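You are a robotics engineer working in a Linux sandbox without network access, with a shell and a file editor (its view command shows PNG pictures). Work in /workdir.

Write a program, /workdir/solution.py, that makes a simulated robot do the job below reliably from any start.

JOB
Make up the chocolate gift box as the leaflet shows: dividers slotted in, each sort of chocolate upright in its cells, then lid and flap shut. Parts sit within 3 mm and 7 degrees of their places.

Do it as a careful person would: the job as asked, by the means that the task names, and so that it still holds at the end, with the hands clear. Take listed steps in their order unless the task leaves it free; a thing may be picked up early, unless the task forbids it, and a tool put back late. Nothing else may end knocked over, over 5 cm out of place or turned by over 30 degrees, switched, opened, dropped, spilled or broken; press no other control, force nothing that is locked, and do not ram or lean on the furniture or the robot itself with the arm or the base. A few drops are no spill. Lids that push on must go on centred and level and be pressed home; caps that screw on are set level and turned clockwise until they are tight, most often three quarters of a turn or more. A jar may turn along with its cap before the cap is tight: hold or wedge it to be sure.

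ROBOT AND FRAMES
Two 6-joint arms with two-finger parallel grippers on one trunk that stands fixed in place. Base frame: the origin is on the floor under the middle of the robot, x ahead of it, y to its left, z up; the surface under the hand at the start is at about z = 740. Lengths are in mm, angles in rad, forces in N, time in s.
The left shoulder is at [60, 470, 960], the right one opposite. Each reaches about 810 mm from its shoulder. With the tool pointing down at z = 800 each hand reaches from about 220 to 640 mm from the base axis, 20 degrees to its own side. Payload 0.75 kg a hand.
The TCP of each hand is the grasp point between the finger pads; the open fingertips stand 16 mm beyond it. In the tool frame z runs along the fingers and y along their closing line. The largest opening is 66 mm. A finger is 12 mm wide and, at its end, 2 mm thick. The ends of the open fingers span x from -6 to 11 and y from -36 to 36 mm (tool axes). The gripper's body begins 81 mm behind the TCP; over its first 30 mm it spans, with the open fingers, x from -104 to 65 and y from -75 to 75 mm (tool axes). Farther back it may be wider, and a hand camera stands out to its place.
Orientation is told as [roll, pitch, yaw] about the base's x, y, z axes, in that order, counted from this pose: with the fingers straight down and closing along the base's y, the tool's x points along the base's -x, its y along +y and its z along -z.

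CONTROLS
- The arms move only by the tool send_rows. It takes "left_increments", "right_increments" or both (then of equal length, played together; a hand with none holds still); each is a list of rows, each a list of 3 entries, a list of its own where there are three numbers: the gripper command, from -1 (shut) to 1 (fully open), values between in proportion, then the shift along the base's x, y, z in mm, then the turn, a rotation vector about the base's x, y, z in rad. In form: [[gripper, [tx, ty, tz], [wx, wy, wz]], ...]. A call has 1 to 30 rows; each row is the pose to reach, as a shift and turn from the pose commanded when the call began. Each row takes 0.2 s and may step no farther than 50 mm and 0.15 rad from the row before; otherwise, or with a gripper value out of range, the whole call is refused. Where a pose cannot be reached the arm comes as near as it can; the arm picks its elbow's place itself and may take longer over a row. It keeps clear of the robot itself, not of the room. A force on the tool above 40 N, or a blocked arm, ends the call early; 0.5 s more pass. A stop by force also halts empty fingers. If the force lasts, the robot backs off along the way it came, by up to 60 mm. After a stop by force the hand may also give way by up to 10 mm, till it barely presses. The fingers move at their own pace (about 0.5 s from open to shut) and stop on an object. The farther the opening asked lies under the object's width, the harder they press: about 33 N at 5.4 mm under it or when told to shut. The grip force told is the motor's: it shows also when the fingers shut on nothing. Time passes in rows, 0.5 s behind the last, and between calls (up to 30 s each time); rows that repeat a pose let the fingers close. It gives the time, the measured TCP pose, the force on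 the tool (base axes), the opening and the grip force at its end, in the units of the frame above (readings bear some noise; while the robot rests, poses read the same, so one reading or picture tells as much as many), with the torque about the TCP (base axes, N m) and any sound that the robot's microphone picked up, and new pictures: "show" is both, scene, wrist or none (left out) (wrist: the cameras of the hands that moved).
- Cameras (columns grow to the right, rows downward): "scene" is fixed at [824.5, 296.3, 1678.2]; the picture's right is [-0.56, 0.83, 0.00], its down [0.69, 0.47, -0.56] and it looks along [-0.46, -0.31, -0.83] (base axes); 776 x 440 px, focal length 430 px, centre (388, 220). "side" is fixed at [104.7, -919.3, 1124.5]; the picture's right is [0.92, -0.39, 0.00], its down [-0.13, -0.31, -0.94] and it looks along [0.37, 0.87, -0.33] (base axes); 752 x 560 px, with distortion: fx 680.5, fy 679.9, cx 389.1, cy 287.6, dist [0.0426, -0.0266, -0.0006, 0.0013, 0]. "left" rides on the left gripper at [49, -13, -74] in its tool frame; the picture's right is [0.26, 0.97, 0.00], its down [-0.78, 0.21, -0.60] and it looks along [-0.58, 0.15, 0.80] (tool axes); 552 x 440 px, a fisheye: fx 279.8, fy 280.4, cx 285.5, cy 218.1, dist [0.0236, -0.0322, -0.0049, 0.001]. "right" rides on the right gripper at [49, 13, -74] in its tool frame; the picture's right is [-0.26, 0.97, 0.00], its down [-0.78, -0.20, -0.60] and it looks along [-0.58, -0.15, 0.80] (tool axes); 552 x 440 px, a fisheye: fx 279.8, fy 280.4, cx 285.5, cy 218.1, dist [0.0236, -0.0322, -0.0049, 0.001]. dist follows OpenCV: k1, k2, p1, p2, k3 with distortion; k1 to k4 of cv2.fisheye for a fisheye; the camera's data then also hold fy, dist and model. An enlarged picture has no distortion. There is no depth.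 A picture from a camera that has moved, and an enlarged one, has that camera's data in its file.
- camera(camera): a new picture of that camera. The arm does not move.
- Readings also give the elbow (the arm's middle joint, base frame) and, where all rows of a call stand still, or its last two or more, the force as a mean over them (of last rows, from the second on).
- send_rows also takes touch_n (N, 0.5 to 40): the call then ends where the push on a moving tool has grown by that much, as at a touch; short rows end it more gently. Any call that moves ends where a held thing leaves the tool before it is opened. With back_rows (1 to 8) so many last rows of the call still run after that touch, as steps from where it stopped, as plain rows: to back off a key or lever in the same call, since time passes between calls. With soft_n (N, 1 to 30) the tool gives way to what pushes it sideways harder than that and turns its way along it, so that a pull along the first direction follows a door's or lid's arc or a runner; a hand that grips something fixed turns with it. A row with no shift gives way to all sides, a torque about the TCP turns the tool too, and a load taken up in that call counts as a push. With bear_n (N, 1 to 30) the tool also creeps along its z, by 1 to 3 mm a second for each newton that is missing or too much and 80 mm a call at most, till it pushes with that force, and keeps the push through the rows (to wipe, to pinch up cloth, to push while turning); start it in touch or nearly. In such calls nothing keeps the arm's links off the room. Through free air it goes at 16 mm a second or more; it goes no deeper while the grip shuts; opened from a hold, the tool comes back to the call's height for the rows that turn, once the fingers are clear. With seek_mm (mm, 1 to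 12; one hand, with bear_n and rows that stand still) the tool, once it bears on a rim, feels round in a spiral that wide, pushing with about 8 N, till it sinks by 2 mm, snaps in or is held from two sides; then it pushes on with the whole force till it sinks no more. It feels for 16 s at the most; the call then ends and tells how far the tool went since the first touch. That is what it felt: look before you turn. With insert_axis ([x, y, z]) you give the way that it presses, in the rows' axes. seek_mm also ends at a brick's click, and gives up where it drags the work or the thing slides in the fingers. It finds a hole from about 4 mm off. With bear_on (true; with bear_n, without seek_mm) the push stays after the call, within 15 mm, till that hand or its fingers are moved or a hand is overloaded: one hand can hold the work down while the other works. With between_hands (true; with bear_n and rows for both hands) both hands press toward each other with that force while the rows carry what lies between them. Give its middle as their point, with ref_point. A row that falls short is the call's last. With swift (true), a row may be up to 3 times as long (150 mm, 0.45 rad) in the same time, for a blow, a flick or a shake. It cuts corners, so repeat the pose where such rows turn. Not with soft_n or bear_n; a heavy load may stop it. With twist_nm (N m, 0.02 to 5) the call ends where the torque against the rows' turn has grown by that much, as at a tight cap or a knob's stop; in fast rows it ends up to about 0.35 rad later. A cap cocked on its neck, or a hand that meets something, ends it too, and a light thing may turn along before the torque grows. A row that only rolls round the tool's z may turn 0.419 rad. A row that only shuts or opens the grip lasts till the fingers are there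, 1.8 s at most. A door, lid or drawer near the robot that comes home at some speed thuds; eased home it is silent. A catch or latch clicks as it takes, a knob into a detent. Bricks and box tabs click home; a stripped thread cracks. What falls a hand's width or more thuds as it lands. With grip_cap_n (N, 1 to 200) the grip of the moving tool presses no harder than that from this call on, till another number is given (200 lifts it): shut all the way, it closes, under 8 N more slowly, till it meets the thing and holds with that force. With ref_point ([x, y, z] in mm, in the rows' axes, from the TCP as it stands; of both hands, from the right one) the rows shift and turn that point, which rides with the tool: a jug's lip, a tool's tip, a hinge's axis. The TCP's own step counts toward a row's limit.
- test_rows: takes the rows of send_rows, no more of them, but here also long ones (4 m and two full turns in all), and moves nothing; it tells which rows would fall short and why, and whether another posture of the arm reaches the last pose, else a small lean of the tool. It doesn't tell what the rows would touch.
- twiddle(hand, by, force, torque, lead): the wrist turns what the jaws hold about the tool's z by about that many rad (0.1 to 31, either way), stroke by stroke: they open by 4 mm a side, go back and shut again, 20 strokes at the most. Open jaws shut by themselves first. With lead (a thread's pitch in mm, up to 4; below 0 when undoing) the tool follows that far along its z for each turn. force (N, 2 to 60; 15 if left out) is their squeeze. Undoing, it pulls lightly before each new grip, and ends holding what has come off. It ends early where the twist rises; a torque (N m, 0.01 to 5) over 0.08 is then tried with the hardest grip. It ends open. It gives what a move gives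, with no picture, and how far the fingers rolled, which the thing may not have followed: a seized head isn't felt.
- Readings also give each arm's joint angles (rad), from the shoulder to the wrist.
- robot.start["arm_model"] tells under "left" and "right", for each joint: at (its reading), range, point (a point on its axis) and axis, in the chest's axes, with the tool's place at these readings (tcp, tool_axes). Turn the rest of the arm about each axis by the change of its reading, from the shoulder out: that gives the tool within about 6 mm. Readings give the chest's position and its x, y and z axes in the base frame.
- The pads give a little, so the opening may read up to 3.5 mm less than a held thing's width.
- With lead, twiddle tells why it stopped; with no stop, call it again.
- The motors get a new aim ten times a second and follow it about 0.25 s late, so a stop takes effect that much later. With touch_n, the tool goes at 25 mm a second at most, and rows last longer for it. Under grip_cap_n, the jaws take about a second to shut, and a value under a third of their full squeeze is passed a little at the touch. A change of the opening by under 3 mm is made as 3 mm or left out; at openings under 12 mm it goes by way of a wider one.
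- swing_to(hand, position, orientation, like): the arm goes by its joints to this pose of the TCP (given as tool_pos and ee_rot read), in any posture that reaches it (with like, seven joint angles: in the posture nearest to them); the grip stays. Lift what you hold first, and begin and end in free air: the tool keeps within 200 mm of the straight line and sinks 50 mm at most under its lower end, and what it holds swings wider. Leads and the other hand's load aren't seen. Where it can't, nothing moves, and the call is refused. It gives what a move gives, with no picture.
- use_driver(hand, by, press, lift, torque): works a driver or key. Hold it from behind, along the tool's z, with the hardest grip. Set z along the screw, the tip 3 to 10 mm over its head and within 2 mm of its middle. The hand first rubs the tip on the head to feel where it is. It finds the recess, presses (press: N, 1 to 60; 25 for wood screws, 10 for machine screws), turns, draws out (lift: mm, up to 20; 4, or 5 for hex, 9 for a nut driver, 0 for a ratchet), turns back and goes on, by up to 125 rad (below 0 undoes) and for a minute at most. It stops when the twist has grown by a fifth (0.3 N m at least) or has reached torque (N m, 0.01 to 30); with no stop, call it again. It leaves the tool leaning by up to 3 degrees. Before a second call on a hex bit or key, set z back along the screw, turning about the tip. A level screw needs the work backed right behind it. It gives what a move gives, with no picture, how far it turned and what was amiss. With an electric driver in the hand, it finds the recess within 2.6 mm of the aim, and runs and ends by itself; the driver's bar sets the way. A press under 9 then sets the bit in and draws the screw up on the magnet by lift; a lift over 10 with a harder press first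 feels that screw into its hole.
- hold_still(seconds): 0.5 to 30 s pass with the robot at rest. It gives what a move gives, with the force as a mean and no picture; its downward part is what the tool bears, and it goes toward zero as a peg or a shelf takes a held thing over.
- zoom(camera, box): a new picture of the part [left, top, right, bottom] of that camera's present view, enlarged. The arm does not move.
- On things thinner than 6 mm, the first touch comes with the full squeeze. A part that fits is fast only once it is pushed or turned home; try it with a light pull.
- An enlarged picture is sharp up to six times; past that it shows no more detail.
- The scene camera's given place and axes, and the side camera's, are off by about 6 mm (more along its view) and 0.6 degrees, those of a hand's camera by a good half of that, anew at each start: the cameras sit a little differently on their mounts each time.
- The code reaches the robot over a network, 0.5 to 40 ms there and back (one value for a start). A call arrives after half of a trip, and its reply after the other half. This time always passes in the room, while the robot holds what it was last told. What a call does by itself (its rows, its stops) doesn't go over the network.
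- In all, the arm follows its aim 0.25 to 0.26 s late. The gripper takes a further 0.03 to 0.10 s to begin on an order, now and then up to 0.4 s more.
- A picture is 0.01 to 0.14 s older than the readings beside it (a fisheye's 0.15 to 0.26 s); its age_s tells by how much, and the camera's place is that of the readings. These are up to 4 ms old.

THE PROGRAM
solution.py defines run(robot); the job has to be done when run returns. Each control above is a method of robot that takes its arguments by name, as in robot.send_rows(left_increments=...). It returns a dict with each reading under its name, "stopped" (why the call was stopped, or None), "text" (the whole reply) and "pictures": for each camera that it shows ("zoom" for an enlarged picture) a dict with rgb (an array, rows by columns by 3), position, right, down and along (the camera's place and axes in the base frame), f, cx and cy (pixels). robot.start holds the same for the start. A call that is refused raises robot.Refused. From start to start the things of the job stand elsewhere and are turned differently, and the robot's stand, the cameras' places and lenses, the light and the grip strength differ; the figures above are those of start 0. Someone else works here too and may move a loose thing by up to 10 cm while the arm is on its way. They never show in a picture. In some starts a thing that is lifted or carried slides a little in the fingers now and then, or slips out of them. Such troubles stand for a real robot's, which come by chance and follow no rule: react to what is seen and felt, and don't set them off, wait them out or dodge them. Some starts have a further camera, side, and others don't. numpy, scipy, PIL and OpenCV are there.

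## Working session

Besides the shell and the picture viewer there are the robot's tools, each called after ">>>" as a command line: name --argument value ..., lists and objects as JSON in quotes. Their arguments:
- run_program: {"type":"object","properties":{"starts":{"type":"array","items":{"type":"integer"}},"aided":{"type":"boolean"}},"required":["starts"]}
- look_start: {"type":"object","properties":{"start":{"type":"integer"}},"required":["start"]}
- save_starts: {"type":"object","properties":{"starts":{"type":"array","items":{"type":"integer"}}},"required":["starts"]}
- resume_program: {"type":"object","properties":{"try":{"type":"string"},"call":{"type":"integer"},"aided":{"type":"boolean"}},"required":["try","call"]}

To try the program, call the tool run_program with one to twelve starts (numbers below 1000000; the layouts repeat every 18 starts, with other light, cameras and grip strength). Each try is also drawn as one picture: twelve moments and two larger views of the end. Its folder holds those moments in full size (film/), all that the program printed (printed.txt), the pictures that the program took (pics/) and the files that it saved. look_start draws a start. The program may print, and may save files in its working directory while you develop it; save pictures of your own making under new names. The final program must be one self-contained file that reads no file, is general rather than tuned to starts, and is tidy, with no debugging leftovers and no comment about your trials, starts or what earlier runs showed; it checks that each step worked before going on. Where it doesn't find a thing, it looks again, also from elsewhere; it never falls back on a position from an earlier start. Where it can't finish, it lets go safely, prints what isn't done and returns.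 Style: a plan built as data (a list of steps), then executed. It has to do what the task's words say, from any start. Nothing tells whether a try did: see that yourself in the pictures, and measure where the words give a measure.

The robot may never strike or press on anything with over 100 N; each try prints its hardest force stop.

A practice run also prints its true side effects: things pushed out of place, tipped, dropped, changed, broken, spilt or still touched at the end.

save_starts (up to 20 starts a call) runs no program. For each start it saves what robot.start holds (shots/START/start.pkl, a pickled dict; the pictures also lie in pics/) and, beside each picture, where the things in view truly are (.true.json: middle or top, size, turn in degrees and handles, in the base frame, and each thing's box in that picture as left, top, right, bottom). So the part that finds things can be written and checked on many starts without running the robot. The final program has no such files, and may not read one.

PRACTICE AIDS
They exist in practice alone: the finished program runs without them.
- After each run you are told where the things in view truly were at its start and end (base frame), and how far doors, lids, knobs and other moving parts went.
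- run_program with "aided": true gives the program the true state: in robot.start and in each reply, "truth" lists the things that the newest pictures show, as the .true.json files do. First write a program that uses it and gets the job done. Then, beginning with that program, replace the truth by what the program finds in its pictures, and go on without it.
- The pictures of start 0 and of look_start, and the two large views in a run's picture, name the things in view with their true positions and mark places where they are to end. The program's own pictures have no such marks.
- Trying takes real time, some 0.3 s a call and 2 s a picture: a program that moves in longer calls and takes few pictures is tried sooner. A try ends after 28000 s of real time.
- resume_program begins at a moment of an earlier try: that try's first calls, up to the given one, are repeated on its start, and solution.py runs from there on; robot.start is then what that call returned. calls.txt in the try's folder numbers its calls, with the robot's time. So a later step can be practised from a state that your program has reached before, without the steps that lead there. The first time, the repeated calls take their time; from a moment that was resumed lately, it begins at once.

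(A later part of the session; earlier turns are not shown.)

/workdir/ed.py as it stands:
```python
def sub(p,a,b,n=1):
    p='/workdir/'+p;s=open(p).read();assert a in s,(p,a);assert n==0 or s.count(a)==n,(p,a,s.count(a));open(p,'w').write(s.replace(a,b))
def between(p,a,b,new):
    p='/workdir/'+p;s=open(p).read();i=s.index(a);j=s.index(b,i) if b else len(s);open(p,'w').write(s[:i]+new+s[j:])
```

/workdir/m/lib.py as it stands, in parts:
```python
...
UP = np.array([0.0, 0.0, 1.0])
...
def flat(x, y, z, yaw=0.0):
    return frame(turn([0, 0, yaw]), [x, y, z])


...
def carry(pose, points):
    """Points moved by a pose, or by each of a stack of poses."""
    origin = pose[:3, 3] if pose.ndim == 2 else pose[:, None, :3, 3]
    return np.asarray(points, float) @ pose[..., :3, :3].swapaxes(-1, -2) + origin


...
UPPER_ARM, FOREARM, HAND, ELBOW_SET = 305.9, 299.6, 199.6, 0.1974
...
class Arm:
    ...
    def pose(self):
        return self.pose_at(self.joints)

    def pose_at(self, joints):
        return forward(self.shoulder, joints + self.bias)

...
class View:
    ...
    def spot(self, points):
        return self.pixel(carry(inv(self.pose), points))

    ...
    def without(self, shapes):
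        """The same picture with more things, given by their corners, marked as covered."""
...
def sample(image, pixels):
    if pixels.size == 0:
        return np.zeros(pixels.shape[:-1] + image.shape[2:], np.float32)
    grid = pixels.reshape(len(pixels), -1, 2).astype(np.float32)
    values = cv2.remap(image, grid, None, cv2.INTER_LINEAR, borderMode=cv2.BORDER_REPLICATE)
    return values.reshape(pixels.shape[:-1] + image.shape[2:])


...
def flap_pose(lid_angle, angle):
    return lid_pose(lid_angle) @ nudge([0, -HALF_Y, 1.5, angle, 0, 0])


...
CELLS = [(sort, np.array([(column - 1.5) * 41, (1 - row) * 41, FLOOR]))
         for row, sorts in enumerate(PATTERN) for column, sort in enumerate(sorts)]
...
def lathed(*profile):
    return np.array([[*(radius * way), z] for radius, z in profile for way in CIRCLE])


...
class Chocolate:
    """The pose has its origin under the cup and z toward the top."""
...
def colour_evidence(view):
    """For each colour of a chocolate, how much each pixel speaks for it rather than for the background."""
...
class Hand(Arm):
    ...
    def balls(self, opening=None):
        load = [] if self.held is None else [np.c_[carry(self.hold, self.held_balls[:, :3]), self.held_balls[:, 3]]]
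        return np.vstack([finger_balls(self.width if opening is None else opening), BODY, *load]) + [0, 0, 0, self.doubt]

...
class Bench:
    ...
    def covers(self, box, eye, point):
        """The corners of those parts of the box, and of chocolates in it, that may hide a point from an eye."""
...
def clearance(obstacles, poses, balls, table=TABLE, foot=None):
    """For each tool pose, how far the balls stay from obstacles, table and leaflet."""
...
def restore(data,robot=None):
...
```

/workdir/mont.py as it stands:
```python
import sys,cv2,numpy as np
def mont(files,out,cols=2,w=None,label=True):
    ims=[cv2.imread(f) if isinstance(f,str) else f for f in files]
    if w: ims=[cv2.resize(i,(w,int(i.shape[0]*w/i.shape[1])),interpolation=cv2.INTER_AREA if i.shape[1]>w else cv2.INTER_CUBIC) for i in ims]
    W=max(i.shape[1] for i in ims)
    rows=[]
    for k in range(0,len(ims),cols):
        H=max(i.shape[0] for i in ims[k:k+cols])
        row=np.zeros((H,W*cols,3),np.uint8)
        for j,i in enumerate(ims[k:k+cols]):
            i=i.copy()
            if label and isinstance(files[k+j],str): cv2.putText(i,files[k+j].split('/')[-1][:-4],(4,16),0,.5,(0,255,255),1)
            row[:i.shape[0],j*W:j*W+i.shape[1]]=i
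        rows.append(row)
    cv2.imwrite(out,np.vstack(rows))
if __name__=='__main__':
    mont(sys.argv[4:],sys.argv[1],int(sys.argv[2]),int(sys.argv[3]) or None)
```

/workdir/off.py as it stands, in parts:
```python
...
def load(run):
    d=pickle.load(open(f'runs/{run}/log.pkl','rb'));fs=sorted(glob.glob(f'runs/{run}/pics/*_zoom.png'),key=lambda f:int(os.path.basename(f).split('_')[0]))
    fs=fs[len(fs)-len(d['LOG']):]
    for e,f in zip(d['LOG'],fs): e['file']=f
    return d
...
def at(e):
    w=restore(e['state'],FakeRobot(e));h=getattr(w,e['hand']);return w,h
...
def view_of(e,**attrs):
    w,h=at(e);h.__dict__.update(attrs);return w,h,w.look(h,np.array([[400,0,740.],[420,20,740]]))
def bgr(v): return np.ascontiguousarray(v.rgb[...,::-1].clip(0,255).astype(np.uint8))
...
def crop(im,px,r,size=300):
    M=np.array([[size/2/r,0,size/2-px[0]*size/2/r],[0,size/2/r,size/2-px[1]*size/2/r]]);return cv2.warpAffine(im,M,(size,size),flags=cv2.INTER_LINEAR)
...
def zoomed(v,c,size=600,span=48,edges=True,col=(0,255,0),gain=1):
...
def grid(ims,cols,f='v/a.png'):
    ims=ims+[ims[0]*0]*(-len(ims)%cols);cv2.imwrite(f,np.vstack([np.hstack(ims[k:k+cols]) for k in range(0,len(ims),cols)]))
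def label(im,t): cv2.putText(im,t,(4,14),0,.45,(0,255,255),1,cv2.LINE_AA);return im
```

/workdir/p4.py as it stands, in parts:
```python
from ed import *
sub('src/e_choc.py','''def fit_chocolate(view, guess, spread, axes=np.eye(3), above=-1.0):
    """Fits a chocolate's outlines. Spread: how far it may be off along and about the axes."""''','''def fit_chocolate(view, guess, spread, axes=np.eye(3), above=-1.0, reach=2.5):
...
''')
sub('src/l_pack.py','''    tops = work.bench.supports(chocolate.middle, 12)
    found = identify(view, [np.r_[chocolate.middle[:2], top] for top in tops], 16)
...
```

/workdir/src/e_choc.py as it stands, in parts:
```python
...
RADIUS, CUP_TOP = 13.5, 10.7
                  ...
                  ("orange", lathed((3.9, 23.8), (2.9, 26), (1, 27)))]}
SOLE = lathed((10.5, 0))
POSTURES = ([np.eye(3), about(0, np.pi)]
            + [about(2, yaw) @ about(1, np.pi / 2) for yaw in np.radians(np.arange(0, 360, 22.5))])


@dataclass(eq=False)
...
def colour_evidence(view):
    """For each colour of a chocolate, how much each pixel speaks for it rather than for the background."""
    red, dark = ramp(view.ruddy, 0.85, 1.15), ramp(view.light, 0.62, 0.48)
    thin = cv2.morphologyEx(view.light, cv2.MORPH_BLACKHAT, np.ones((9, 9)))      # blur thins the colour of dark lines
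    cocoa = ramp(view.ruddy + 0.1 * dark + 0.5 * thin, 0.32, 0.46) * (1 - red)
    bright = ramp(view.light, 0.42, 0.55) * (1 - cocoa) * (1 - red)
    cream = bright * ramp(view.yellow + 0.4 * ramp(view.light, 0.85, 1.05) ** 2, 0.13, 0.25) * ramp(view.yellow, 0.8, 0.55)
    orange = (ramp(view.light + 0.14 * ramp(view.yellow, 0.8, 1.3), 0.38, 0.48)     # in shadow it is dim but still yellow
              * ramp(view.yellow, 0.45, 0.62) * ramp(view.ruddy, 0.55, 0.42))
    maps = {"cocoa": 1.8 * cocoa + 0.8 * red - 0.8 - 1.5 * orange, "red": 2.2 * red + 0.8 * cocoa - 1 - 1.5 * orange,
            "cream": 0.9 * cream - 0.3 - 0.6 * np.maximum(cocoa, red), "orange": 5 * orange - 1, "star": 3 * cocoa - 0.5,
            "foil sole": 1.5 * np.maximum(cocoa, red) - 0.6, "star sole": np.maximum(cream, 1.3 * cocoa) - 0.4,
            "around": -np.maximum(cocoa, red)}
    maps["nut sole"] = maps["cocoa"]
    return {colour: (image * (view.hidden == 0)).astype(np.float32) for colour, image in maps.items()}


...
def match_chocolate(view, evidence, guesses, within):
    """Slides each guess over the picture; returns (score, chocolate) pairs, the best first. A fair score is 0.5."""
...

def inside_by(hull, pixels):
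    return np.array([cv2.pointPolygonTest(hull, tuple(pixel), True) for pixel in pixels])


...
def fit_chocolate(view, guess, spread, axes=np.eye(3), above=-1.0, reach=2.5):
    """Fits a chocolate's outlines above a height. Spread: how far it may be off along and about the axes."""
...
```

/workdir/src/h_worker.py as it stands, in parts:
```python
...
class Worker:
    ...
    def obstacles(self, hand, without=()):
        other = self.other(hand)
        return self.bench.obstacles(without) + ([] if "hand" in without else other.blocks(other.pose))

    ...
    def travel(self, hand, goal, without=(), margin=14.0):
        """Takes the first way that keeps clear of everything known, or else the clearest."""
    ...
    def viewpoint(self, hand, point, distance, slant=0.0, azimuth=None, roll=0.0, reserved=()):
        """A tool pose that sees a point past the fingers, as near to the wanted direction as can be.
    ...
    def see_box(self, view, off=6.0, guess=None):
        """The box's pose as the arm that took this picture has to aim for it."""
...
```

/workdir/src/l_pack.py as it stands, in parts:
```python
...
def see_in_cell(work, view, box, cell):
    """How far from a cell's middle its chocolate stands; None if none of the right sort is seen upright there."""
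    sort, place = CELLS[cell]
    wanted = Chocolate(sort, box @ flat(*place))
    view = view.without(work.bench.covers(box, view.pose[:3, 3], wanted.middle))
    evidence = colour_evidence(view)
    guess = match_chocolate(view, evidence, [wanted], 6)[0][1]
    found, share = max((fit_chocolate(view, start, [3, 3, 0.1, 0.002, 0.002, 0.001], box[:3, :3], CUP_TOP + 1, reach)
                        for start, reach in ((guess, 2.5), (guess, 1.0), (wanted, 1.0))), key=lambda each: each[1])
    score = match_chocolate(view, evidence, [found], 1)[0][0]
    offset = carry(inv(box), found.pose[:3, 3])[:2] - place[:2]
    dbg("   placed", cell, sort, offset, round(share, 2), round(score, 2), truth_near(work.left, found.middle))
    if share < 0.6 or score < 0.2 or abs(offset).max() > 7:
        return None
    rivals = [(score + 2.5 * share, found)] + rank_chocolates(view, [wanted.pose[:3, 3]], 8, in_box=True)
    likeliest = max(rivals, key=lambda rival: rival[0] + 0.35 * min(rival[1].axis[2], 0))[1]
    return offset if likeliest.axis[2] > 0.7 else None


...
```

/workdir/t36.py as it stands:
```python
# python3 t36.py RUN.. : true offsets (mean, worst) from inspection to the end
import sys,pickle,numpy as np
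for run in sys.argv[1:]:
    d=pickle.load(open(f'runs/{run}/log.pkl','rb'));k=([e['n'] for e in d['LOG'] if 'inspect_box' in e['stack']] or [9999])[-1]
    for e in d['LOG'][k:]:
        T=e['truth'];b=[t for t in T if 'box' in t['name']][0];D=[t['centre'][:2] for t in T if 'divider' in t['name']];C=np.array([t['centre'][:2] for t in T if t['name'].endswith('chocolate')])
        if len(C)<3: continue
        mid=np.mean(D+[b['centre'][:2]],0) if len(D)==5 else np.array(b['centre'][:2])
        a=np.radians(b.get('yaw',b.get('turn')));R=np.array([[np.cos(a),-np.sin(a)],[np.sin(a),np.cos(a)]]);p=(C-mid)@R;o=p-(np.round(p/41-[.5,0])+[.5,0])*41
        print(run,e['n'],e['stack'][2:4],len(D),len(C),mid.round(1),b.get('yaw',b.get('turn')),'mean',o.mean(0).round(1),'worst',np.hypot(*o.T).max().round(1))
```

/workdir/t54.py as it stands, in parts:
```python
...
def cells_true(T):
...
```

```bash
cd /workdir; python3 t36.py 038_start49 038_start50 038_start63 038_start58 038_start62 2>&1 | cut -c1-200; for s in 49 50 63 58 62; do echo $s; grep '!!\|heard' runs/038_start$s/dbg.txt | cut -c1-200; done; grep -n '   see\|   spot\|!!\|==\|placed\|   cell\|stray\|heard' runs/038_start70/dbg.txt | cut -c1-190 | sed -n 10,100p
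```

```text
038_start49 156 ['look_into_box', 'inspect_box'] 5 10 [356.7  15.8] -28.0 mean [-0.3  0.2] worst 1.4
038_start49 157 ['begin_stroke', 'shut_lid'] 5 10 [356.7  15.8] -28.0 mean [-0.3  0.2] worst 1.4
038_start49 158 ['see_lid', 'shut_lid'] 5 10 [356.7  15.8] -28.0 mean [-0.3  0.2] worst 1.4
038_start49 159 ['begin_stroke', 'shut_flap'] 5 10 [356.7  15.8] -28.0 mean [-0.3  0.2] worst 1.4
038_start49 160 ['see_lid', 'shut_flap'] 5 10 [357.8  18.2] -27.0 mean [-0.5  0.1] worst 1.5
038_start50 158 ['look_into_box', 'inspect_box'] 5 10 [343.7  25.7] -29.0 mean [-0.2  0.2] worst 1.4
038_start50 159 ['begin_stroke', 'shut_lid'] 5 10 [343.7  25.7] -29.0 mean [-0.2  0.2] worst 1.4
038_start50 160 ['see_lid', 'shut_lid'] 5 10 [343.7  25.7] -29.0 mean [-0.2  0.2] worst 1.4
038_start50 161 ['begin_stroke', 'shut_flap'] 5 10 [343.7  25.7] -29.0 mean [-0.2  0.2] worst 1.4
038_start50 162 ['see_lid', 'shut_flap'] 5 10 [345.   28.8] -28.0 mean [-0.3  0.1] worst 1.8
038_start63 159 ['look_into_box', 'inspect_box'] 5 10 [346. 114.] -19.0 mean [0.  0.4] worst 2.6
038_start63 160 ['begin_stroke', 'shut_lid'] 5 10 [346. 114.] -19.0 mean [0.  0.4] worst 2.6
038_start63 161 ['see_lid', 'shut_lid'] 5 10 [346. 114.] -19.0 mean [0.  0.4] worst 2.6
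038_start63 162 ['begin_stroke', 'shut_flap'] 5 10 [346. 114.] -19.0 mean [0.  0.4] worst 2.6
038_start63 163 ['see_lid', 'shut_flap'] 5 10 [346. 114.] -19.0 mean [0.  0.4] worst 2.6
038_start58 144 ['look_into_box', 'inspect_box'] 5 10 [341.2  28.8] -30.0 mean [0.3 0.6] worst 2.5
038_start58 145 ['begin_stroke', 'shut_lid'] 5 10 [341.2  28.8] -30.0 mean [0.3 0.6] worst 2.5
038_start58 146 ['see_lid', 'shut_lid'] 5 10 [341.2  28.8] -30.0 mean [0.3 0.5] worst 2.5
038_start58 147 ['begin_stroke', 'shut_flap'] 5 10 [341.2  28.8] -30.0 mean [0.3 0.5] worst 2.5
038_start58 148 ['see_lid', 'shut_flap'] 5 10 [343.   31.8] -29.0 mean [0.1 0.3] worst 1.4
038_start62 146 ['look_into_box', 'inspect_box'] 5 10 [332.7  89.5] -51.0 mean [0.  0.6] worst 1.4
038_start62 147 ['begin_stroke', 'shut_lid'] 5 10 [324.   58.8] -61.0 mean [-0.3  1.1] worst 2.3
038_start62 148 ['look_into_box', 'take_stock'] 5 10 [324.   58.8] -61.0 mean [-0.3  1.1] worst 2.3
038_start62 149 ['find_box', 'take_stock'] 5 10 [324.   58.8] -61.0 mean [-0.3  1.1] worst 2.3
038_start62 150 ['look_into_box', 'take_stock'] 5 10 [324.   58.8] -61.0 mean [-0.3  1.1] worst 2.3
038_start62 151 ['survey', 'take_stock'] 5 10 [324.   58.8] -61.0 mean [-0.3  1.1] worst 2.3
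038_start62 152 ['survey', 'take_stock'] 5 10 [324.   58.8] -61.0 mean [-0.3  1.1] worst 2.3
038_start62 153 ['survey', 'take_stock'] 5 10 [324.   58.8] -61.0 mean [-0.3  1.1] worst 2.3
038_start62 154 ['survey', 'take_stock'] 5 10 [324.   58.8] -61.0 mean [-0.3  1.1] worst 2.3
038_start62 155 ['survey', 'take_stock'] 5 10 [324.   58.8] -61.0 mean [-0.3  1.1] worst 2.3
038_start62 156 ['survey', 'take_stock'] 5 10 [324.   58.8] -61.0 mean [-0.3  1.1] worst 2.3
038_start62 157 ['survey', 'take_stock'] 5 10 [324.   58.8] -61.0 mean [-0.3  1.1] worst 2.3
038_start62 158 ['survey', 'take_stock'] 5 10 [324.   58.8] -61.0 mean [-0.3  1.1] worst 2.3
038_start62 159 ['survey', 'take_stock'] 5 10 [324.   58.8] -61.0 mean [-0.3  1.1] worst 2.3
038_start62 160 ['survey', 'take_stock'] 5 10 [324.   58.8] -61.0 mean [-0.3  1.1] worst 2.3
038_start62 161 ['survey', 'take_stock'] 5 10 [324.   58.8] -61.0 mean [-0.3  1.1] worst 2.3
038_start62 162 ['begin_stroke', 'shut_lid'] 5 10 [324.   58.8] -61.0 mean [-0.3  1.1] worst 2.3
038_start62 163 ['see_lid', 'shut_lid'] 5 10 [324.   58.8] -61.0 mean [-0.2  1. ] worst 2.1
49
    1180.3 heard: thud
    1214.2 heard: click
50
    1088.2 heard: thud
    1123.4 heard: click
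63
    1416.8 heard: thud
    1450.3 heard: click
58
    1087.6 heard: thud
    1122.2 heard: click
62
    1111.2 heard: click
!! Trouble("the box isn't where it was") ['shut_lid', 'begin_stroke', 'see_box'] call 597 pic 148
    1239.3 heard: thud
109:== div4 call 239 pic 84 t 457.4 real 518 cpu 30
110:   see star [345.1 -70.2 767.7] [0. 0. 1.] 5.368571412660458 2.2 ('left', np.float64(-15.0), 44, np.False_)
118:   cell [-0.2  0.2  2.4  0.   0.   0. ] 24.8 yaw 45
120:   placed 1 star [-0.2  0.1] 0.81 0.49 [('star', [355.0, 156.0, 756.0], 0)]
121:== choc1 call 261 pic 88 t 503.7 real 564 cpu 34
122:   see foil [ 473.8 -129.9  768.6] [0. 0. 1.] 1.4849902038843084 7.1 ('right', np.float64(0.0), 44, np.False_)
127:   spot right [300. -80. 740.] [-0.  0.  1.]
130:   see foil [300.7 -83.  753.6] [0. 0. 1.] 4.7583990163306 2.2 ('left', np.float64(-15.0), 44, np.False_)
138:   cell [-0.4  0.4  6.4  0.   0.2  0. ] 26.2 yaw 135
140:   placed 0 foil [-0.2  0. ] 0.82 1.22 [('foil', [327.0, 186.0, 757.0], 0)]
141:== choc2 call 298 pic 94 t 588.4 real 639 cpu 41
142:   see star [ 522.1 -100.9  767.6] [-0.  0.  1.] 3.4554624845981152 6.1 ('right', np.float64(-30.0), 44, np.False_)
150:   cell [ 0.6  0.   7.8 -0.1 -0.1  0. ] 25.2 yaw 75
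152:   placed 3 star [0.8 1.7] 0.89 0.53 []
153:== choc3 call 323 pic 98 t 637.3 real 681 cpu 44
154:   see foil [ 466.5 -212.6  768.6] [0. 0. 1.] 2.5550181136800347 3.9 ('right', np.float64(-30.0), 44, np.False_)
162:   cell [-0.8 -0.1  7.9 -0.2  0.3  0.2] 26.5 yaw 135
164:   placed 5 foil [0.3 1.2] 0.95 1.16 [('foil', [325.0, 128.0, 757.0], 0)]
165:== choc4 call 349 pic 102 t 684.3 real 726 cpu 48
166:   see nut [ 526.  -253.4  767.1] [-0. -0.  1.] 3.421746520726856 5.2 ('right', np.float64(-30.0), 44, np.False_)
174:   cell [-0.1 -0.3  8.   0.1  0.  -0.3] 26.2 yaw 120
176:   placed 2 nut [0.3 0.9] 0.93 0.94 [('nut ', [383.0, 125.0, 756.0], 0)]
177:== choc5 call 366 pic 106 t 719.6 real 763 cpu 51
178:   see nut [ 383.  -296.6  767.1] [-0.  0.  1.] 1.8017177164441591 4.6 ('right', np.float64(-30.0), 44, np.False_)
186:   cell [ 0.2 -0.4  5.9  0.2  0.1 -0. ] 26.2 yaw 135
188:   placed 4 nut [-0.9  1.7] 0.94 0.9 [('nut ', [298.0, 160.0, 756.0], 0)]
189:== choc6 call 392 pic 110 t 769.0 real 808 cpu 55
190:   see foil [ 579.1 -257.5  753.6] [0. 0. 1.] 2.8584278946167387 3.1 ('right', np.float64(-22.0), 44, np.False_)
198:   cell [ 0.3 -0.3  7.   0.1 -0.  -0. ] 26.2 yaw 135
200:   placed 6 foil [-0.1  1. ] 1.0 1.22 [('foil', [352.0, 98.0, 757.0], 0)]
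201:== choc7 call 416 pic 114 t 810.8 real 846 cpu 58
202:   see nut [389.4  13.7 753.7] [-0.  1. -0.] 2.815799904829646 17.6 ('right', np.float64(-135.0), 44, np.False_)
207:   spot right [ 377.5 -209.5  773. ] [ 0.3  0.9 -0.2]
210:   see foil [455.3 -10.3 753.6] [ 0.  1. -0.] 4.086073196738994 11.4 ('left', np.float64(68.0), 44, np.False_)
215:   spot left [303.3 379.1 744.6] [-0.3  0.1  0.9]
218:   see foil [308.7 377.  753.7] [0. 0. 1.] -1.6594486414921903 1.9 ('left', np.float64(0.0), 44, np.False_)
226:   cell [ 0.8 -0.2  6.9  0.  -0.2  0. ] 26.2 yaw 135
228:   placed 11 foil [-1.2  0.7] 0.91 0.9 []
229:== choc8 call 465 pic 122 t 918.5 real 939 cpu 66
230:   see nut [562.3 -22.  753.6] [-0.  1. -0.] 3.3536365651482356 22.0 ('left', np.float64(60.0), 31, np.False_)
235:   spot left [300.  382.  742.7] [-0.  -0.2  1. ]
238:   see nut [300.9 387.6 752.1] [ 0. -0.  1.] 0.6364698325141944 2.0 ('left', np.float64(-7.0), 44, np.False_)
248:   cell [-0.4 -0.6  3.1  0.   0.  -0.3] 26.2 yaw -45
250:   placed 7 nut [-0.4 -0.3] 0.91 0.63 [('nut ', [378.0, 67.0, 756.0], 0)]
251:== choc9 call 503 pic 129 t 1000.5 real 1021 cpu 72
252:   see nut [ 383.5 -201.7  768.5] [ 0.3  1.  -0. ] 0.18163810807720893 9.5 ('right', np.float64(-45.0), 44, np.False_)
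257:   spot right [ 420. -260.  755.] [0. 0. 1.]
260:   see nut [ 421.1 -259.2  767.1] [0. 0. 1.] 1.8864553813020848 3.0 ('right', np.float64(-15.0), 44, np.False_)
268:   cell [ 0.3  0.5  8.3 -0.  -0.1  0.1] 26.2 yaw 120
270:   placed 9 nut [-0.2  0.7] 0.9 1.09 [('nut ', [294.0, 101.0, 756.0], 0)]
271:== choc10 call 539 pic 135 t 1081.1 real 1098 cpu 80
272:   see star [ 607.8 -182.9  754.6] [ 1.   0.2 -0.1] 1.7385413574927497 14.8 ('right', np.float64(-113.0), 44, np.False_)
277:   spot right [ 377.4 -209.7  768.5] [0.3 1.  0. ]
280:   see star [ 384.9 -196.7  769.8] [ 0.2  1.  -0.1] -1.3046614617244359 9.8 ('right', np.float64(-52.0), 44, np.False_)
285:   spot right [ 398.3 -259.   757.7] [ 0.2 -0.1  1. ]
288:   see star [ 400.1 -262.5  767.6] [0. 0. 1.] 2.516969056632547 3.5 ('right', np.float64(-22.0), 44, np.False_)
296:   cell [-0.4  0.3  7.8  0.   0.2  0.1] 25.2 yaw 120
298:   placed 8 star [-0.2  0.2] 1.0 0.17 [('star', [267.0, 131.0, 756.0], 0)]
299:!! Trouble("the star chocolate doesn't stand in its cell") ['pack_chocolate', 'settle_cell', 'check_cell'] call 589 pic 143
300:   placed 0 foil [-0.9 -0.3] 0.83 1.07 [('foil', [327.0, 185.0, 757.0], 0)]
301:   placed 1 star [-0.2  0.6] 0.81 0.6 [('star', [355.0, 155.0, 756.0], 0)]
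302:   placed 2 nut [0.5 0.9] 0.93 0.94 [('nut ', [383.0, 124.0, 756.0], 0)]
303:   placed 3 star [1.  1.7] 0.93 0.47 []
304:   placed 4 nut [-0.9  2.2] 0.85 0.96 [('nut ', [298.0, 160.0, 756.0], 0)]
305:   placed 5 foil [0.5 1.3] 1.0 1.16 [('foil', [325.0, 128.0, 757.0], 0)]
306:   placed 6 foil [-0.2  1.1] 0.97 1.02 [('foil', [352.0, 98.0, 757.0], 0)]
307:   placed 7 nut [-0.5 -0. ] 0.95 1.03 [('nut ', [378.0, 67.0, 756.0], 0)]
308:   placed 8 star [-0.2  0.1] 0.96 0.06 [('star', [267.0, 131.0, 756.0], 0)]
309:   placed 9 nut [-0.2  0.8] 0.98 1.19 [('nut ', [294.0, 101.0, 756.0], 0)]
310:   placed 10 star [-5.3 -2.6] 0.52 -0.48 []
311:   placed 11 foil [-0.4  0.6] 0.98 0.95 []
312:   see star [ 311.4 -340.7  754.6] [-0.6 -0.8 -0.1] 0.4592559636299711 13.5 ('right', np.float64(60.0), 44, np.False_)
317:   spot right [ 399.5 -261.9  757.7] [0.1 0.2 1. ]
320:   see star [ 403.  -260.9  767.6] [0. 0. 1.] 3.1660068224011866 3.5 ('right', np.float64(-22.0), 44, np.False_)
328:   cell [ 0.1 -0.   8.  -0.   0.1  0.1] 25.5 yaw 120
330:   placed 8 star [-0.6  1.8] 0.59 -0.43 [('star', [267.0, 131.0, 756.0], 0), ('star', [267.0, 132.0, 781.0], 0)]
331:!! Trouble("the star chocolate doesn't stand in its cell") ['pack_chocolate', 'settle_cell', 'check_cell'] call 657 pic 161
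332:   placed 0 foil [-1.  -0.3] 0.81 1.08 [('foil', [326.0, 184.0, 757.0], 0)]
333:   placed 1 star [-0.3  0.8] 0.72 0.58 [('star', [354.0, 154.0, 756.0], 0)]
334:   placed 2 nut [0.5 1. ] 0.93 0.92 [('nut ', [382.0, 123.0, 756.0], 0)]
335:   placed 3 star [1. 2.] 0.85 0.48 []
336:   placed 4 nut [-0.9  2.1] 0.83 0.96 [('nut ', [297.0, 158.0, 756.0], 0)]
337:   placed 5 foil [0.4 1.4] 0.99 1.17 [('foil', [325.0, 126.0, 757.0], 0)]
338:   placed 6 foil [-0.2  1.2] 0.99 1.02 [('foil', [351.0, 96.0, 757.0], 0)]
339:   placed 7 nut [-0.5  0. ] 0.95 1.06 [('nut ', [378.0, 66.0, 756.0], 0)]
340:   placed 8 star [1.7 0.8] 0.54 -0.32 [('star', [267.0, 131.0, 756.0], 0), ('star', [267.0, 132.0, 781.0], 0)]
341:   placed 9 nut [-0.2  0.8] 0.91 1.2 [('nut ', [293.0, 99.0, 756.0], 0)]
342:   placed 10 star [-5.5 -2.8] 0.54 -0.47 []
343:   placed 11 foil [-0.4  0.7] 0.95 0.98 []
344:!! Trouble('no loose chocolate is in sight') ['pack_chocolate'] call 685 pic 173
345:   placed 0 foil [-1.  -0.3] 0.82 1.07 [('foil', [326.0, 184.0, 757.0], 0)]
```

```bash
cd /workdir && cat > t75.py <<'E'
exec(open('off.py').read());truth_near=lambda *a:''
d=load('038_start70');ims=[]
for n in (142,143):
    e=d['LOG'][n];w,h,v=view_of(e);box=w.see_box(v);c=Chocolate('star',box@flat(*CELLS[8][1]))
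    ims.append(label(zoomed(v,c,440,60,edges=False),str(n)))
    v2=v.without(w.bench.covers(box,v.pose[:3,3],c.middle));ev=colour_evidence(v2);k=440/(60*v.focal/norm(c.middle-v.pose[:3,3]))
    for col in ('cream','cocoa'):
        ims.append(label(crop(np.dstack([(128+127*ev[col]).clip(0,255).astype(np.uint8)]*3),v.spot(c.middle),220/k,440),col))
    for name,P in (('top',lathed((9,24.7))),('star',lathed((2,25.5)))):
        px=v.spot(carry(c.pose,P));print(n,name,[np.round(np.median(sample(im,px)),2).item() for im in (v.light,v.yellow,v.ruddy)],np.median([sample(v.rgb[...,k].astype(np.float32),px) for k in range(3)],1),h.tint*100)
grid(ims,3)
E
python3 t75.py; grep -n -A14 '== choc12' runs/038_start62/dbg.txt | grep -v placed| cut -c1-200;  grep -n -A8 '== insp' runs/038_start62/dbg.txt | cut -c1-200; sed -n 588,600p runs/038_start62/calls.txt | cut -c1-220
```

```text
142 top [0.6700000166893005, 0.3100000023841858, 0.18000000715255737] [128.5 115.4  95.5] [-13.1  12.6]
142 star [0.28999999165534973, 0.5299999713897705, 0.949999988079071] [40.8 14.1  8.3] [-13.1  12.6]
143 top [0.6200000047683716, 0.3400000035762787, 0.1899999976158142] [114.7 102.1  81.4] [-13.1  12.6]
143 star [0.27000001072883606, 0.5600000023841858, 0.9800000190734863] [36.2 11.7  6.1] [-13.1  12.6]
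289:== choc12 call 591 pic 146 t 1092.5 real 1159 cpu 82
302-== insp call 593 pic 147 t 1095.3 real 1164 cpu 85
303-   stroke left 1.0 [-0.  -0.8 -0.6] [-0.  -0.6  0.8] [-68.  158.1 124.1]
302:== insp call 593 pic 147 t 1095.3 real 1164 cpu 85
303-   stroke left 1.0 [-0.  -0.8 -0.6] [-0.  -0.6  0.8] [-68.  158.1 124.1]
304-    1111.2 heard: click
305-!! Trouble("the box isn't where it was") ['shut_lid', 'begin_stroke', 'see_box'] call 597 pic 148
306-   placed 0 foil [-0.8  0.9] 0.78 1.16 []
307-   placed 1 star [-0.9  0.1] 0.75 0.71 []
308-   placed 2 nut [-0.4  0.9] 0.83 1.1 [('nut ', [370.0, 62.0, 756.0], 0)]
309-   placed 3 star [-0.1  0.8] 0.9 0.53 [('star', [390.0, 26.0, 756.0], 0)]
310-   placed 4 nut [0.4 0.5] 0.89 1.02 [('nut ', [295.0, 112.0, 756.0], 0)]
588 1088.6 s send_rows
589 1090.5 s send_rows
590 1092.5 s send_rows
591 1092.5 s zoom
592 1095.3 s send_rows
593 1095.3 s zoom
594 1104.7 s send_rows
595 1105.4 s send_rows
596 1111.2 s send_rows
597 1111.2 s zoom
598 1118.8 s send_rows
599 1125.4 s send_rows
600 1126.1 s send_rows
```

View /workdir/v/a.png

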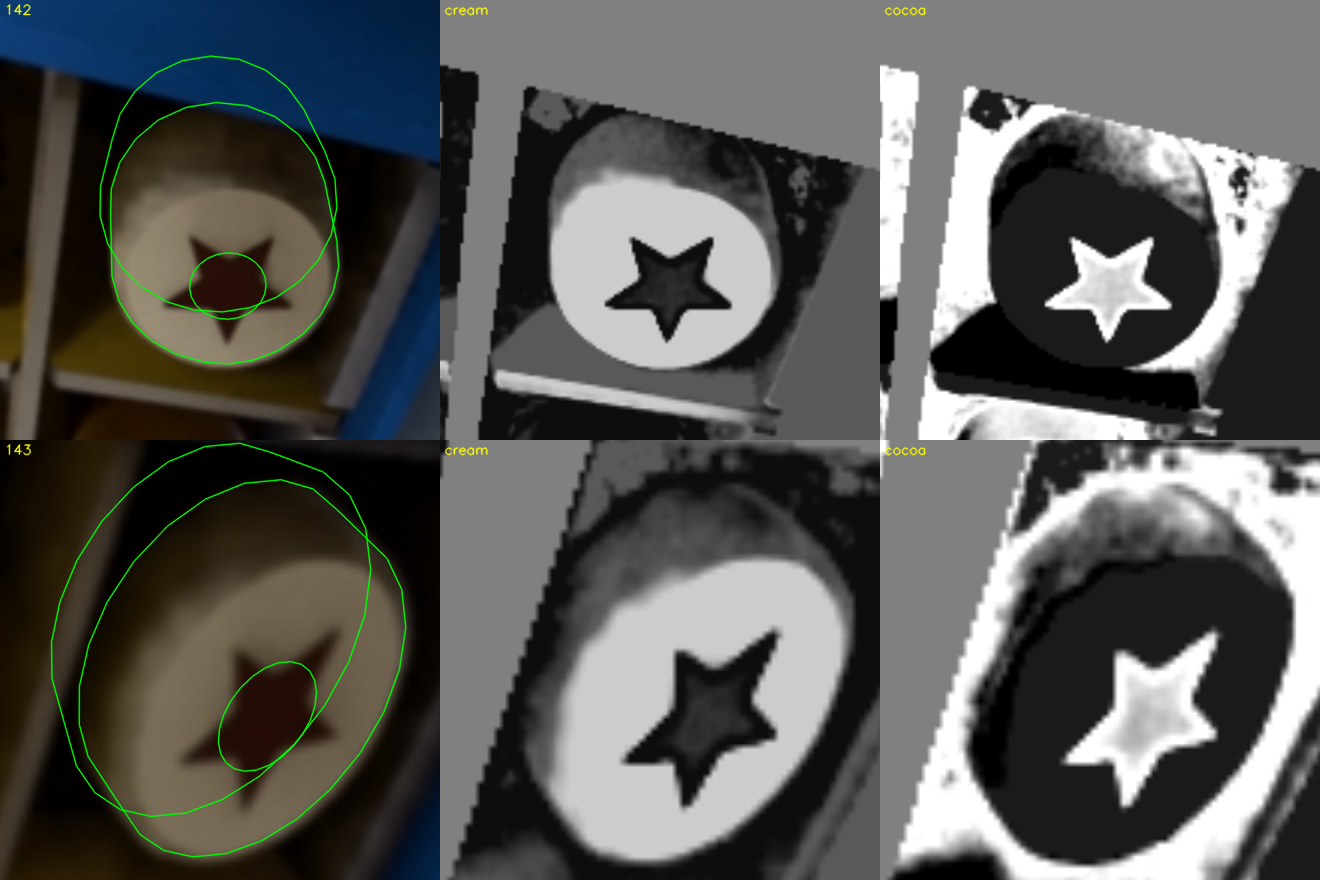

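```bash
cd /workdir && cat > t76.py <<'E'
exec(open('off.py').read());truth_near=lambda *a:''
d=load('038_start62');w=restore(d['CK']['insp'][1]);e=d['LOG'][147];w2,h2=at(e)
print('left from',w.left.pose[:3,3],w.left.joints,'to',h2.pose[:3,3],h2.joints,h2.pose[:3,2],h2.pose[:3,0],'right',w2.right.pose[:3,3],'box',w.bench.box[:3,3],w.bench.lid,w.bench.flap)
w.right.joints=w2.right.joints;h=w.left
def fol(path,*a,**k):
    poses=h.pose_at(np.array(path));g=clearance(w.obstacles(h),poses,h.balls())
    for p,x,q in zip(poses,g,path): print(p[:3,3],p[:3,2],round(x,1),'wrist',(p[:3,3]-HAND*p[:3,2]),'box',carry(inv(w.bench.box),p[:3,3]))
h.follow=fol;h.opening=66
goal=w.viewpoint(h,w.bench.box[:3,3]+30*UP,230,slant=.3);w.travel(h,goal)
print('flap tip',carry(w.bench.box@flap_pose(w.bench.lid,0),[[-86,-31,0],[86,-31,0]]))
ims=[cv2.resize(bgr(view_of(d['LOG'][n])[2]),(440,350)) for n in (146,147,148)];grid(ims,3)
E
python3 t76.py; ls runs/038_start62/film; grep -n "lid\|flap" runs/038_start62/printed.txt
```

```text
left from [301.7 477.7 943.2] [ 0.  -0.3  2.3 -0.   1.2 -0.1] to [336.7 112.6 921.7] [-0.9  0.3  1.7 -0.1  1.   0.1] [ 0.1 -0.2 -1. ] [-0.5  0.8 -0.2] right [ 304.  -480.   948.7] box [338.3  89.5 740. ] 2.09 0.0
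[311.7 467.  944.6] [ 0. -0. -1.] 28.0 wrist [ 306.8  467.4 1144.1] box [-307.   221.4  204.6]
[321.2 455.5 945.7] [ 0. -0. -1.] 28.0 wrist [ 314.7  456.5 1145.2] box [-292.1  221.3  205.7]
[330.1 443.2 946.7] [ 0. -0. -1.] 28.0 wrist [ 322.1  444.9 1146.1] box [-276.9  220.3  206.7]
[338.5 430.1 947.5] [ 0. -0. -1.] 28.0 wrist [ 328.9  432.6 1146.8] box [-261.5  218.3  207.5]
[346.2 416.3 948. ] [ 0.1 -0.  -1. ] 28.0 wrist [ 335.2  419.7 1147.3] box [-245.9  215.4  208. ]
[353.2 401.7 948.4] [ 0.1 -0.  -1. ] 28.0 wrist [ 340.8  406.2 1147.6] box [-230.2  211.4  208.4]
[359.5 386.4 948.6] [ 0.1 -0.  -1. ] 28.0 wrist [ 345.8  392.2 1147.6] box [-214.5  206.5  208.6]
[365.  370.5 948.5] [ 0.1 -0.  -1. ] 28.0 wrist [ 350.   377.6 1147.5] box [-198.7  200.5  208.5]
[369.6 354.  948.3] [ 0.1 -0.  -1. ] 28.0 wrist [ 353.5  362.5 1147.1] box [-183.1  193.5  208.3]
[373.4 337.  947.9] [ 0.1 -0.1 -1. ] 28.0 wrist [ 356.2  347.  1146.5] box [-167.6  185.4  207.9]
[376.2 319.4 947.3] [ 0.1 -0.1 -1. ] 28.0 wrist [ 358.1  331.1 1145.7] box [-152.3  176.3  207.3]
[378.  301.4 946.5] [ 0.1 -0.1 -1. ] 28.0 wrist [ 359.1  314.8 1144.8] box [-137.3  166.2  206.5]
[378.8 282.9 945.5] [ 0.1 -0.1 -1. ] 28.0 wrist [ 359.2  298.2 1143.6] box [-122.6  155.   205.5]
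[378.6 264.2 944.3] [ 0.1 -0.1 -1. ] 21.3 wrist [ 358.4  281.4 1142.2] box [-108.4  142.8  204.3]
[377.2 245.2 943. ] [ 0.1 -0.1 -1. ] 15.9 wrist [ 356.6  264.3 1140.6] box [-94.6 129.6 203. ]
[374.8 225.9 941.4] [ 0.1 -0.1 -1. ] 27.0 wrist [ 353.9  247.1 1138.8] box [-81.4 115.4 201.4]
[371.3 206.5 939.7] [ 0.1 -0.1 -1. ] 28.0 wrist [ 350.1  229.8 1136.8] box [-68.8 100.3 199.7]
[366.6 187.1 937.7] [ 0.1 -0.1 -1. ] 28.0 wrist [ 345.4  212.5 1134.6] box [-56.8  84.2 197.7]
[360.7 167.6 935.6] [ 0.1 -0.1 -1. ] 28.0 wrist [ 339.7  195.2 1132.2] box [-45.6  67.2 195.6]
[353.7 148.1 933.3] [ 0.1 -0.1 -1. ] 28.0 wrist [ 332.9  178.  1129.6] box [-35.2  49.4 193.3]
[345.5 128.8 930.9] [ 0.1 -0.2 -1. ] 28.0 wrist [ 325.1  160.9 1126.8] box [-25.6  30.7 190.9]
[336.2 109.7 928.2] [ 0.1 -0.2 -1. ] 28.0 wrist [ 316.3  144.1 1123.8] box [-16.9  11.3 188.2]
flap tip [[398.  251.3 916.9]
 [508.2 119.2 916.9]]
00_0s.png
01_38s.png
02_81s.png
03_128s.png
04_202s.png
05_289s.png
06_404s.png
07_563s.png
08_782s.png
09_916s.png
10_1072s.png
11_1255s.png
1:shut the lid: the box isn't where it was
```

View /workdir/v/a.png

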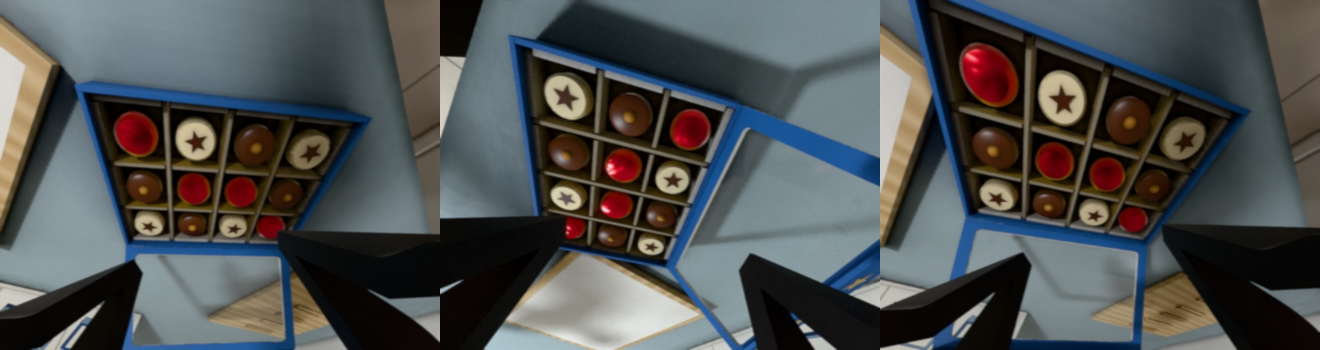

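```bash
cd /workdir && python3 - <<'E'
from ed import *
sub('src/e_choc.py','''SOLE = lathed((10.5, 0))
''','''SOLE = lathed((10.5, 0))
FACES = {"foil": [("red", lathed((3, 26.5), (8, 25.7)))],           # the colours of each sort's top
         "star": [("cream", lathed((10, 24.7))), ("star", lathed((1, 25.3), (2.5, 25.3)))],
         "nut": [("cocoa", lathed((8, 22.6))), ("orange", lathed((1, 26.8), (2, 26.4)))]}
''')
sub('src/e_choc.py','''"star": 3 * cocoa - 0.5,
''','''
            "star": 3 * np.maximum(cocoa, red) - 0.5,
''')
sub('src/e_choc.py','''"orange": 5 * orange - 1, 
''','''"orange": 5 * orange - 1,
''')
sub('src/e_choc.py','''def inside_by(''','''def face_score(view, evidence, chocolate):
    """Above zero where a picture shows the colours of this chocolate's top."""
    return min(sample(evidence[colour], view.spot(carry(chocolate.pose, points))).mean()
               for colour, points in FACES[chocolate.sort])


def inside_by(''')
sub('src/l_pack.py','''offset, round(share, 2), round(score, 2), truth_near''','''offset, round(share, 2), round(score, 2), round(face_score(view, evidence, found), 2), truth_near''')
E
cat > t77.py <<'E'
# face scores for filled / empty cells
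import sys
exec(open('off.py').read());truth_near=lambda *a:''
exec(open('t54.py').read().split("truth_near=lambda *a:''")[1].split('for run')[0])
out=[]
for run in sys.argv[2:]:
    d=load(run);rs=np.random.RandomState(0)
    for e in d['LOG']:
        if 'check_cell' in e['stack'] or 'look_into_box' in e['stack']:
            w,h,v=view_of(e);C=cells_true(e['truth'] or [])
            if len(w.bench.seated)<5 or run=='032_start17' and e['n']>150 or run=='038_start70' and e['n']>150: continue
            try: box=w.see_box(v)
            except Trouble: continue
            at_=carry(inv(box),h.pose[:3,3]);near=sorted(range(12),key=lambda k:norm((CELLS[k][1]-at_)[:2]))
            cells=near[:1]+[k for k in near[1:5] if k not in w.bench.packed][:1] if 'check_cell' in e['stack'] else range(12)
            ev=colour_evidence(v)
            for k in cells:
                sort,place=CELLS[k];wanted=Chocolate(sort,box@flat(*place));v2=v.without(w.bench.covers(box,v.pose[:3,3],wanted.middle));ev2={c:im*(v2.hidden==0) for c,im in ev.items()}
                guess=match_chocolate(v2,ev2,[wanted],6)[0][1]
                found,share=max((fit_chocolate(v2,s,[3,3,.1,.002,.002,.001],box[:3,:3],CUP_TOP+1,r) for s,r in((guess,2.5),(guess,1.),(wanted,1.))),key=lambda x:x[1])
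                filled=k in C or k in w.bench.packed or 'check_cell' in e['stack'] and k==near[0]
                out.append(dict(run=run,n=e['n'],k=k,sort=sort,filled=filled,tilt=C[k][1]['tilt'] if k in C else -1,share=share,score=match_chocolate(v2,ev2,[found],1)[0][0],face=face_score(v2,ev2,found),im=label(zoomed(v,found,165,50,edges=False,gain=1.5),f"{run[1:3]}_{run[9:]} {e['n']} c{k}")))
pickle.dump(out,open(f'/tmp/{sys.argv[1]}.pkl','wb'))
E
time (python3 t77.py a 037_start45 037_start38 037_start39 033_start37 033_start40 033_start46 032_start0 032_start5 038_start49 038_start50 038_start70 & sleep 2; python3 t77.py b 037_start42 037_start51 033_start44 033_start43 033_start47 032_start12 032_start17 038_start58 038_start62 038_start63; wait)
cat > t78.py <<'E'
import pickle,numpy as np,cv2
np.set_printoptions(precision=2,suppress=True)
o=pickle.load(open('/tmp/a.pkl','rb'))+pickle.load(open('/tmp/b.pkl','rb'));ims=[]
for s in('foil','star','nut'):
    for f in(True,False):
        x=sorted([x for x in o if x['sort']==s and x['filled']==f],key=lambda x:x['face']*(1 if f else -1))
        print(s,f,len(x),'face',np.array([y['face'] for y in x[:8]]),'share',np.array([y['share'] for y in x[:8]]),'score',np.array([y['score'] for y in x[:8]]),'low shares',np.sort([y['share'] for y in x])[:5] if f else '');ims.append(np.hstack([y['im'] for y in x[:8]]))
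cv2.imwrite('v/a.png',np.vstack(ims))
E
python3 t78.py
```

```text
foil True 312 face [-1.66  0.15  0.18  0.35  0.38  0.45  0.58  0.84] share [0.36 0.94 0.96 0.98 0.94 0.96 1.   0.86] score [-1.32  0.73  0.77  0.83  0.92  0.89  0.61  1.  ] low shares [0.36 0.61 0.68 0.74 0.75]
foil False 89 face [-0.35 -0.49 -0.57 -0.69 -0.85 -0.87 -1.02 -1.02] share [0.73 0.44 0.52 0.54 0.4  0.44 0.57 0.44] score [-0.61 -1.   -0.95 -1.51 -0.85 -0.73 -1.46 -0.82] low shares 
star True 292 face [0.48 0.5  0.52 0.53 0.53 0.53 0.53 0.55] share [0.72 0.8  0.94 0.8  1.   0.79 0.77 0.85] score [0.55 0.53 0.33 0.49 0.32 0.43 0.56 0.57] low shares [0.67 0.67 0.67 0.68 0.68]
star False 111 face [-0.01 -0.03 -0.08 -0.12 -0.13 -0.14 -0.15 -0.15] share [0.62 0.53 0.44 0.38 0.34 0.51 0.47 0.55] score [-0.16 -0.4  -0.28 -0.33 -0.33 -0.16 -0.33 -0.16] low shares 
nut True 280 face [0.34 0.49 0.49 0.49 0.52 0.54 0.54 0.55] share [0.97 0.95 0.85 0.87 0.95 0.96 0.94 0.92] score [0.56 0.61 0.74 0.67 0.71 0.51 0.78 0.8 ] low shares [0.73 0.74 0.77 0.77 0.78]
nut False 127 face [ 0.   -0.27 -0.34 -0.56 -0.65 -0.71 -0.78 -0.79] share [0.   0.76 0.5  0.49 0.27 0.31 0.34 0.3 ] score [ 0.   -0.51 -0.29 -0.52 -0.76 -1.16 -0.85 -1.01] low shares 
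real	0m59.880s
user	1m51.855s
sys	0m0.470s
```

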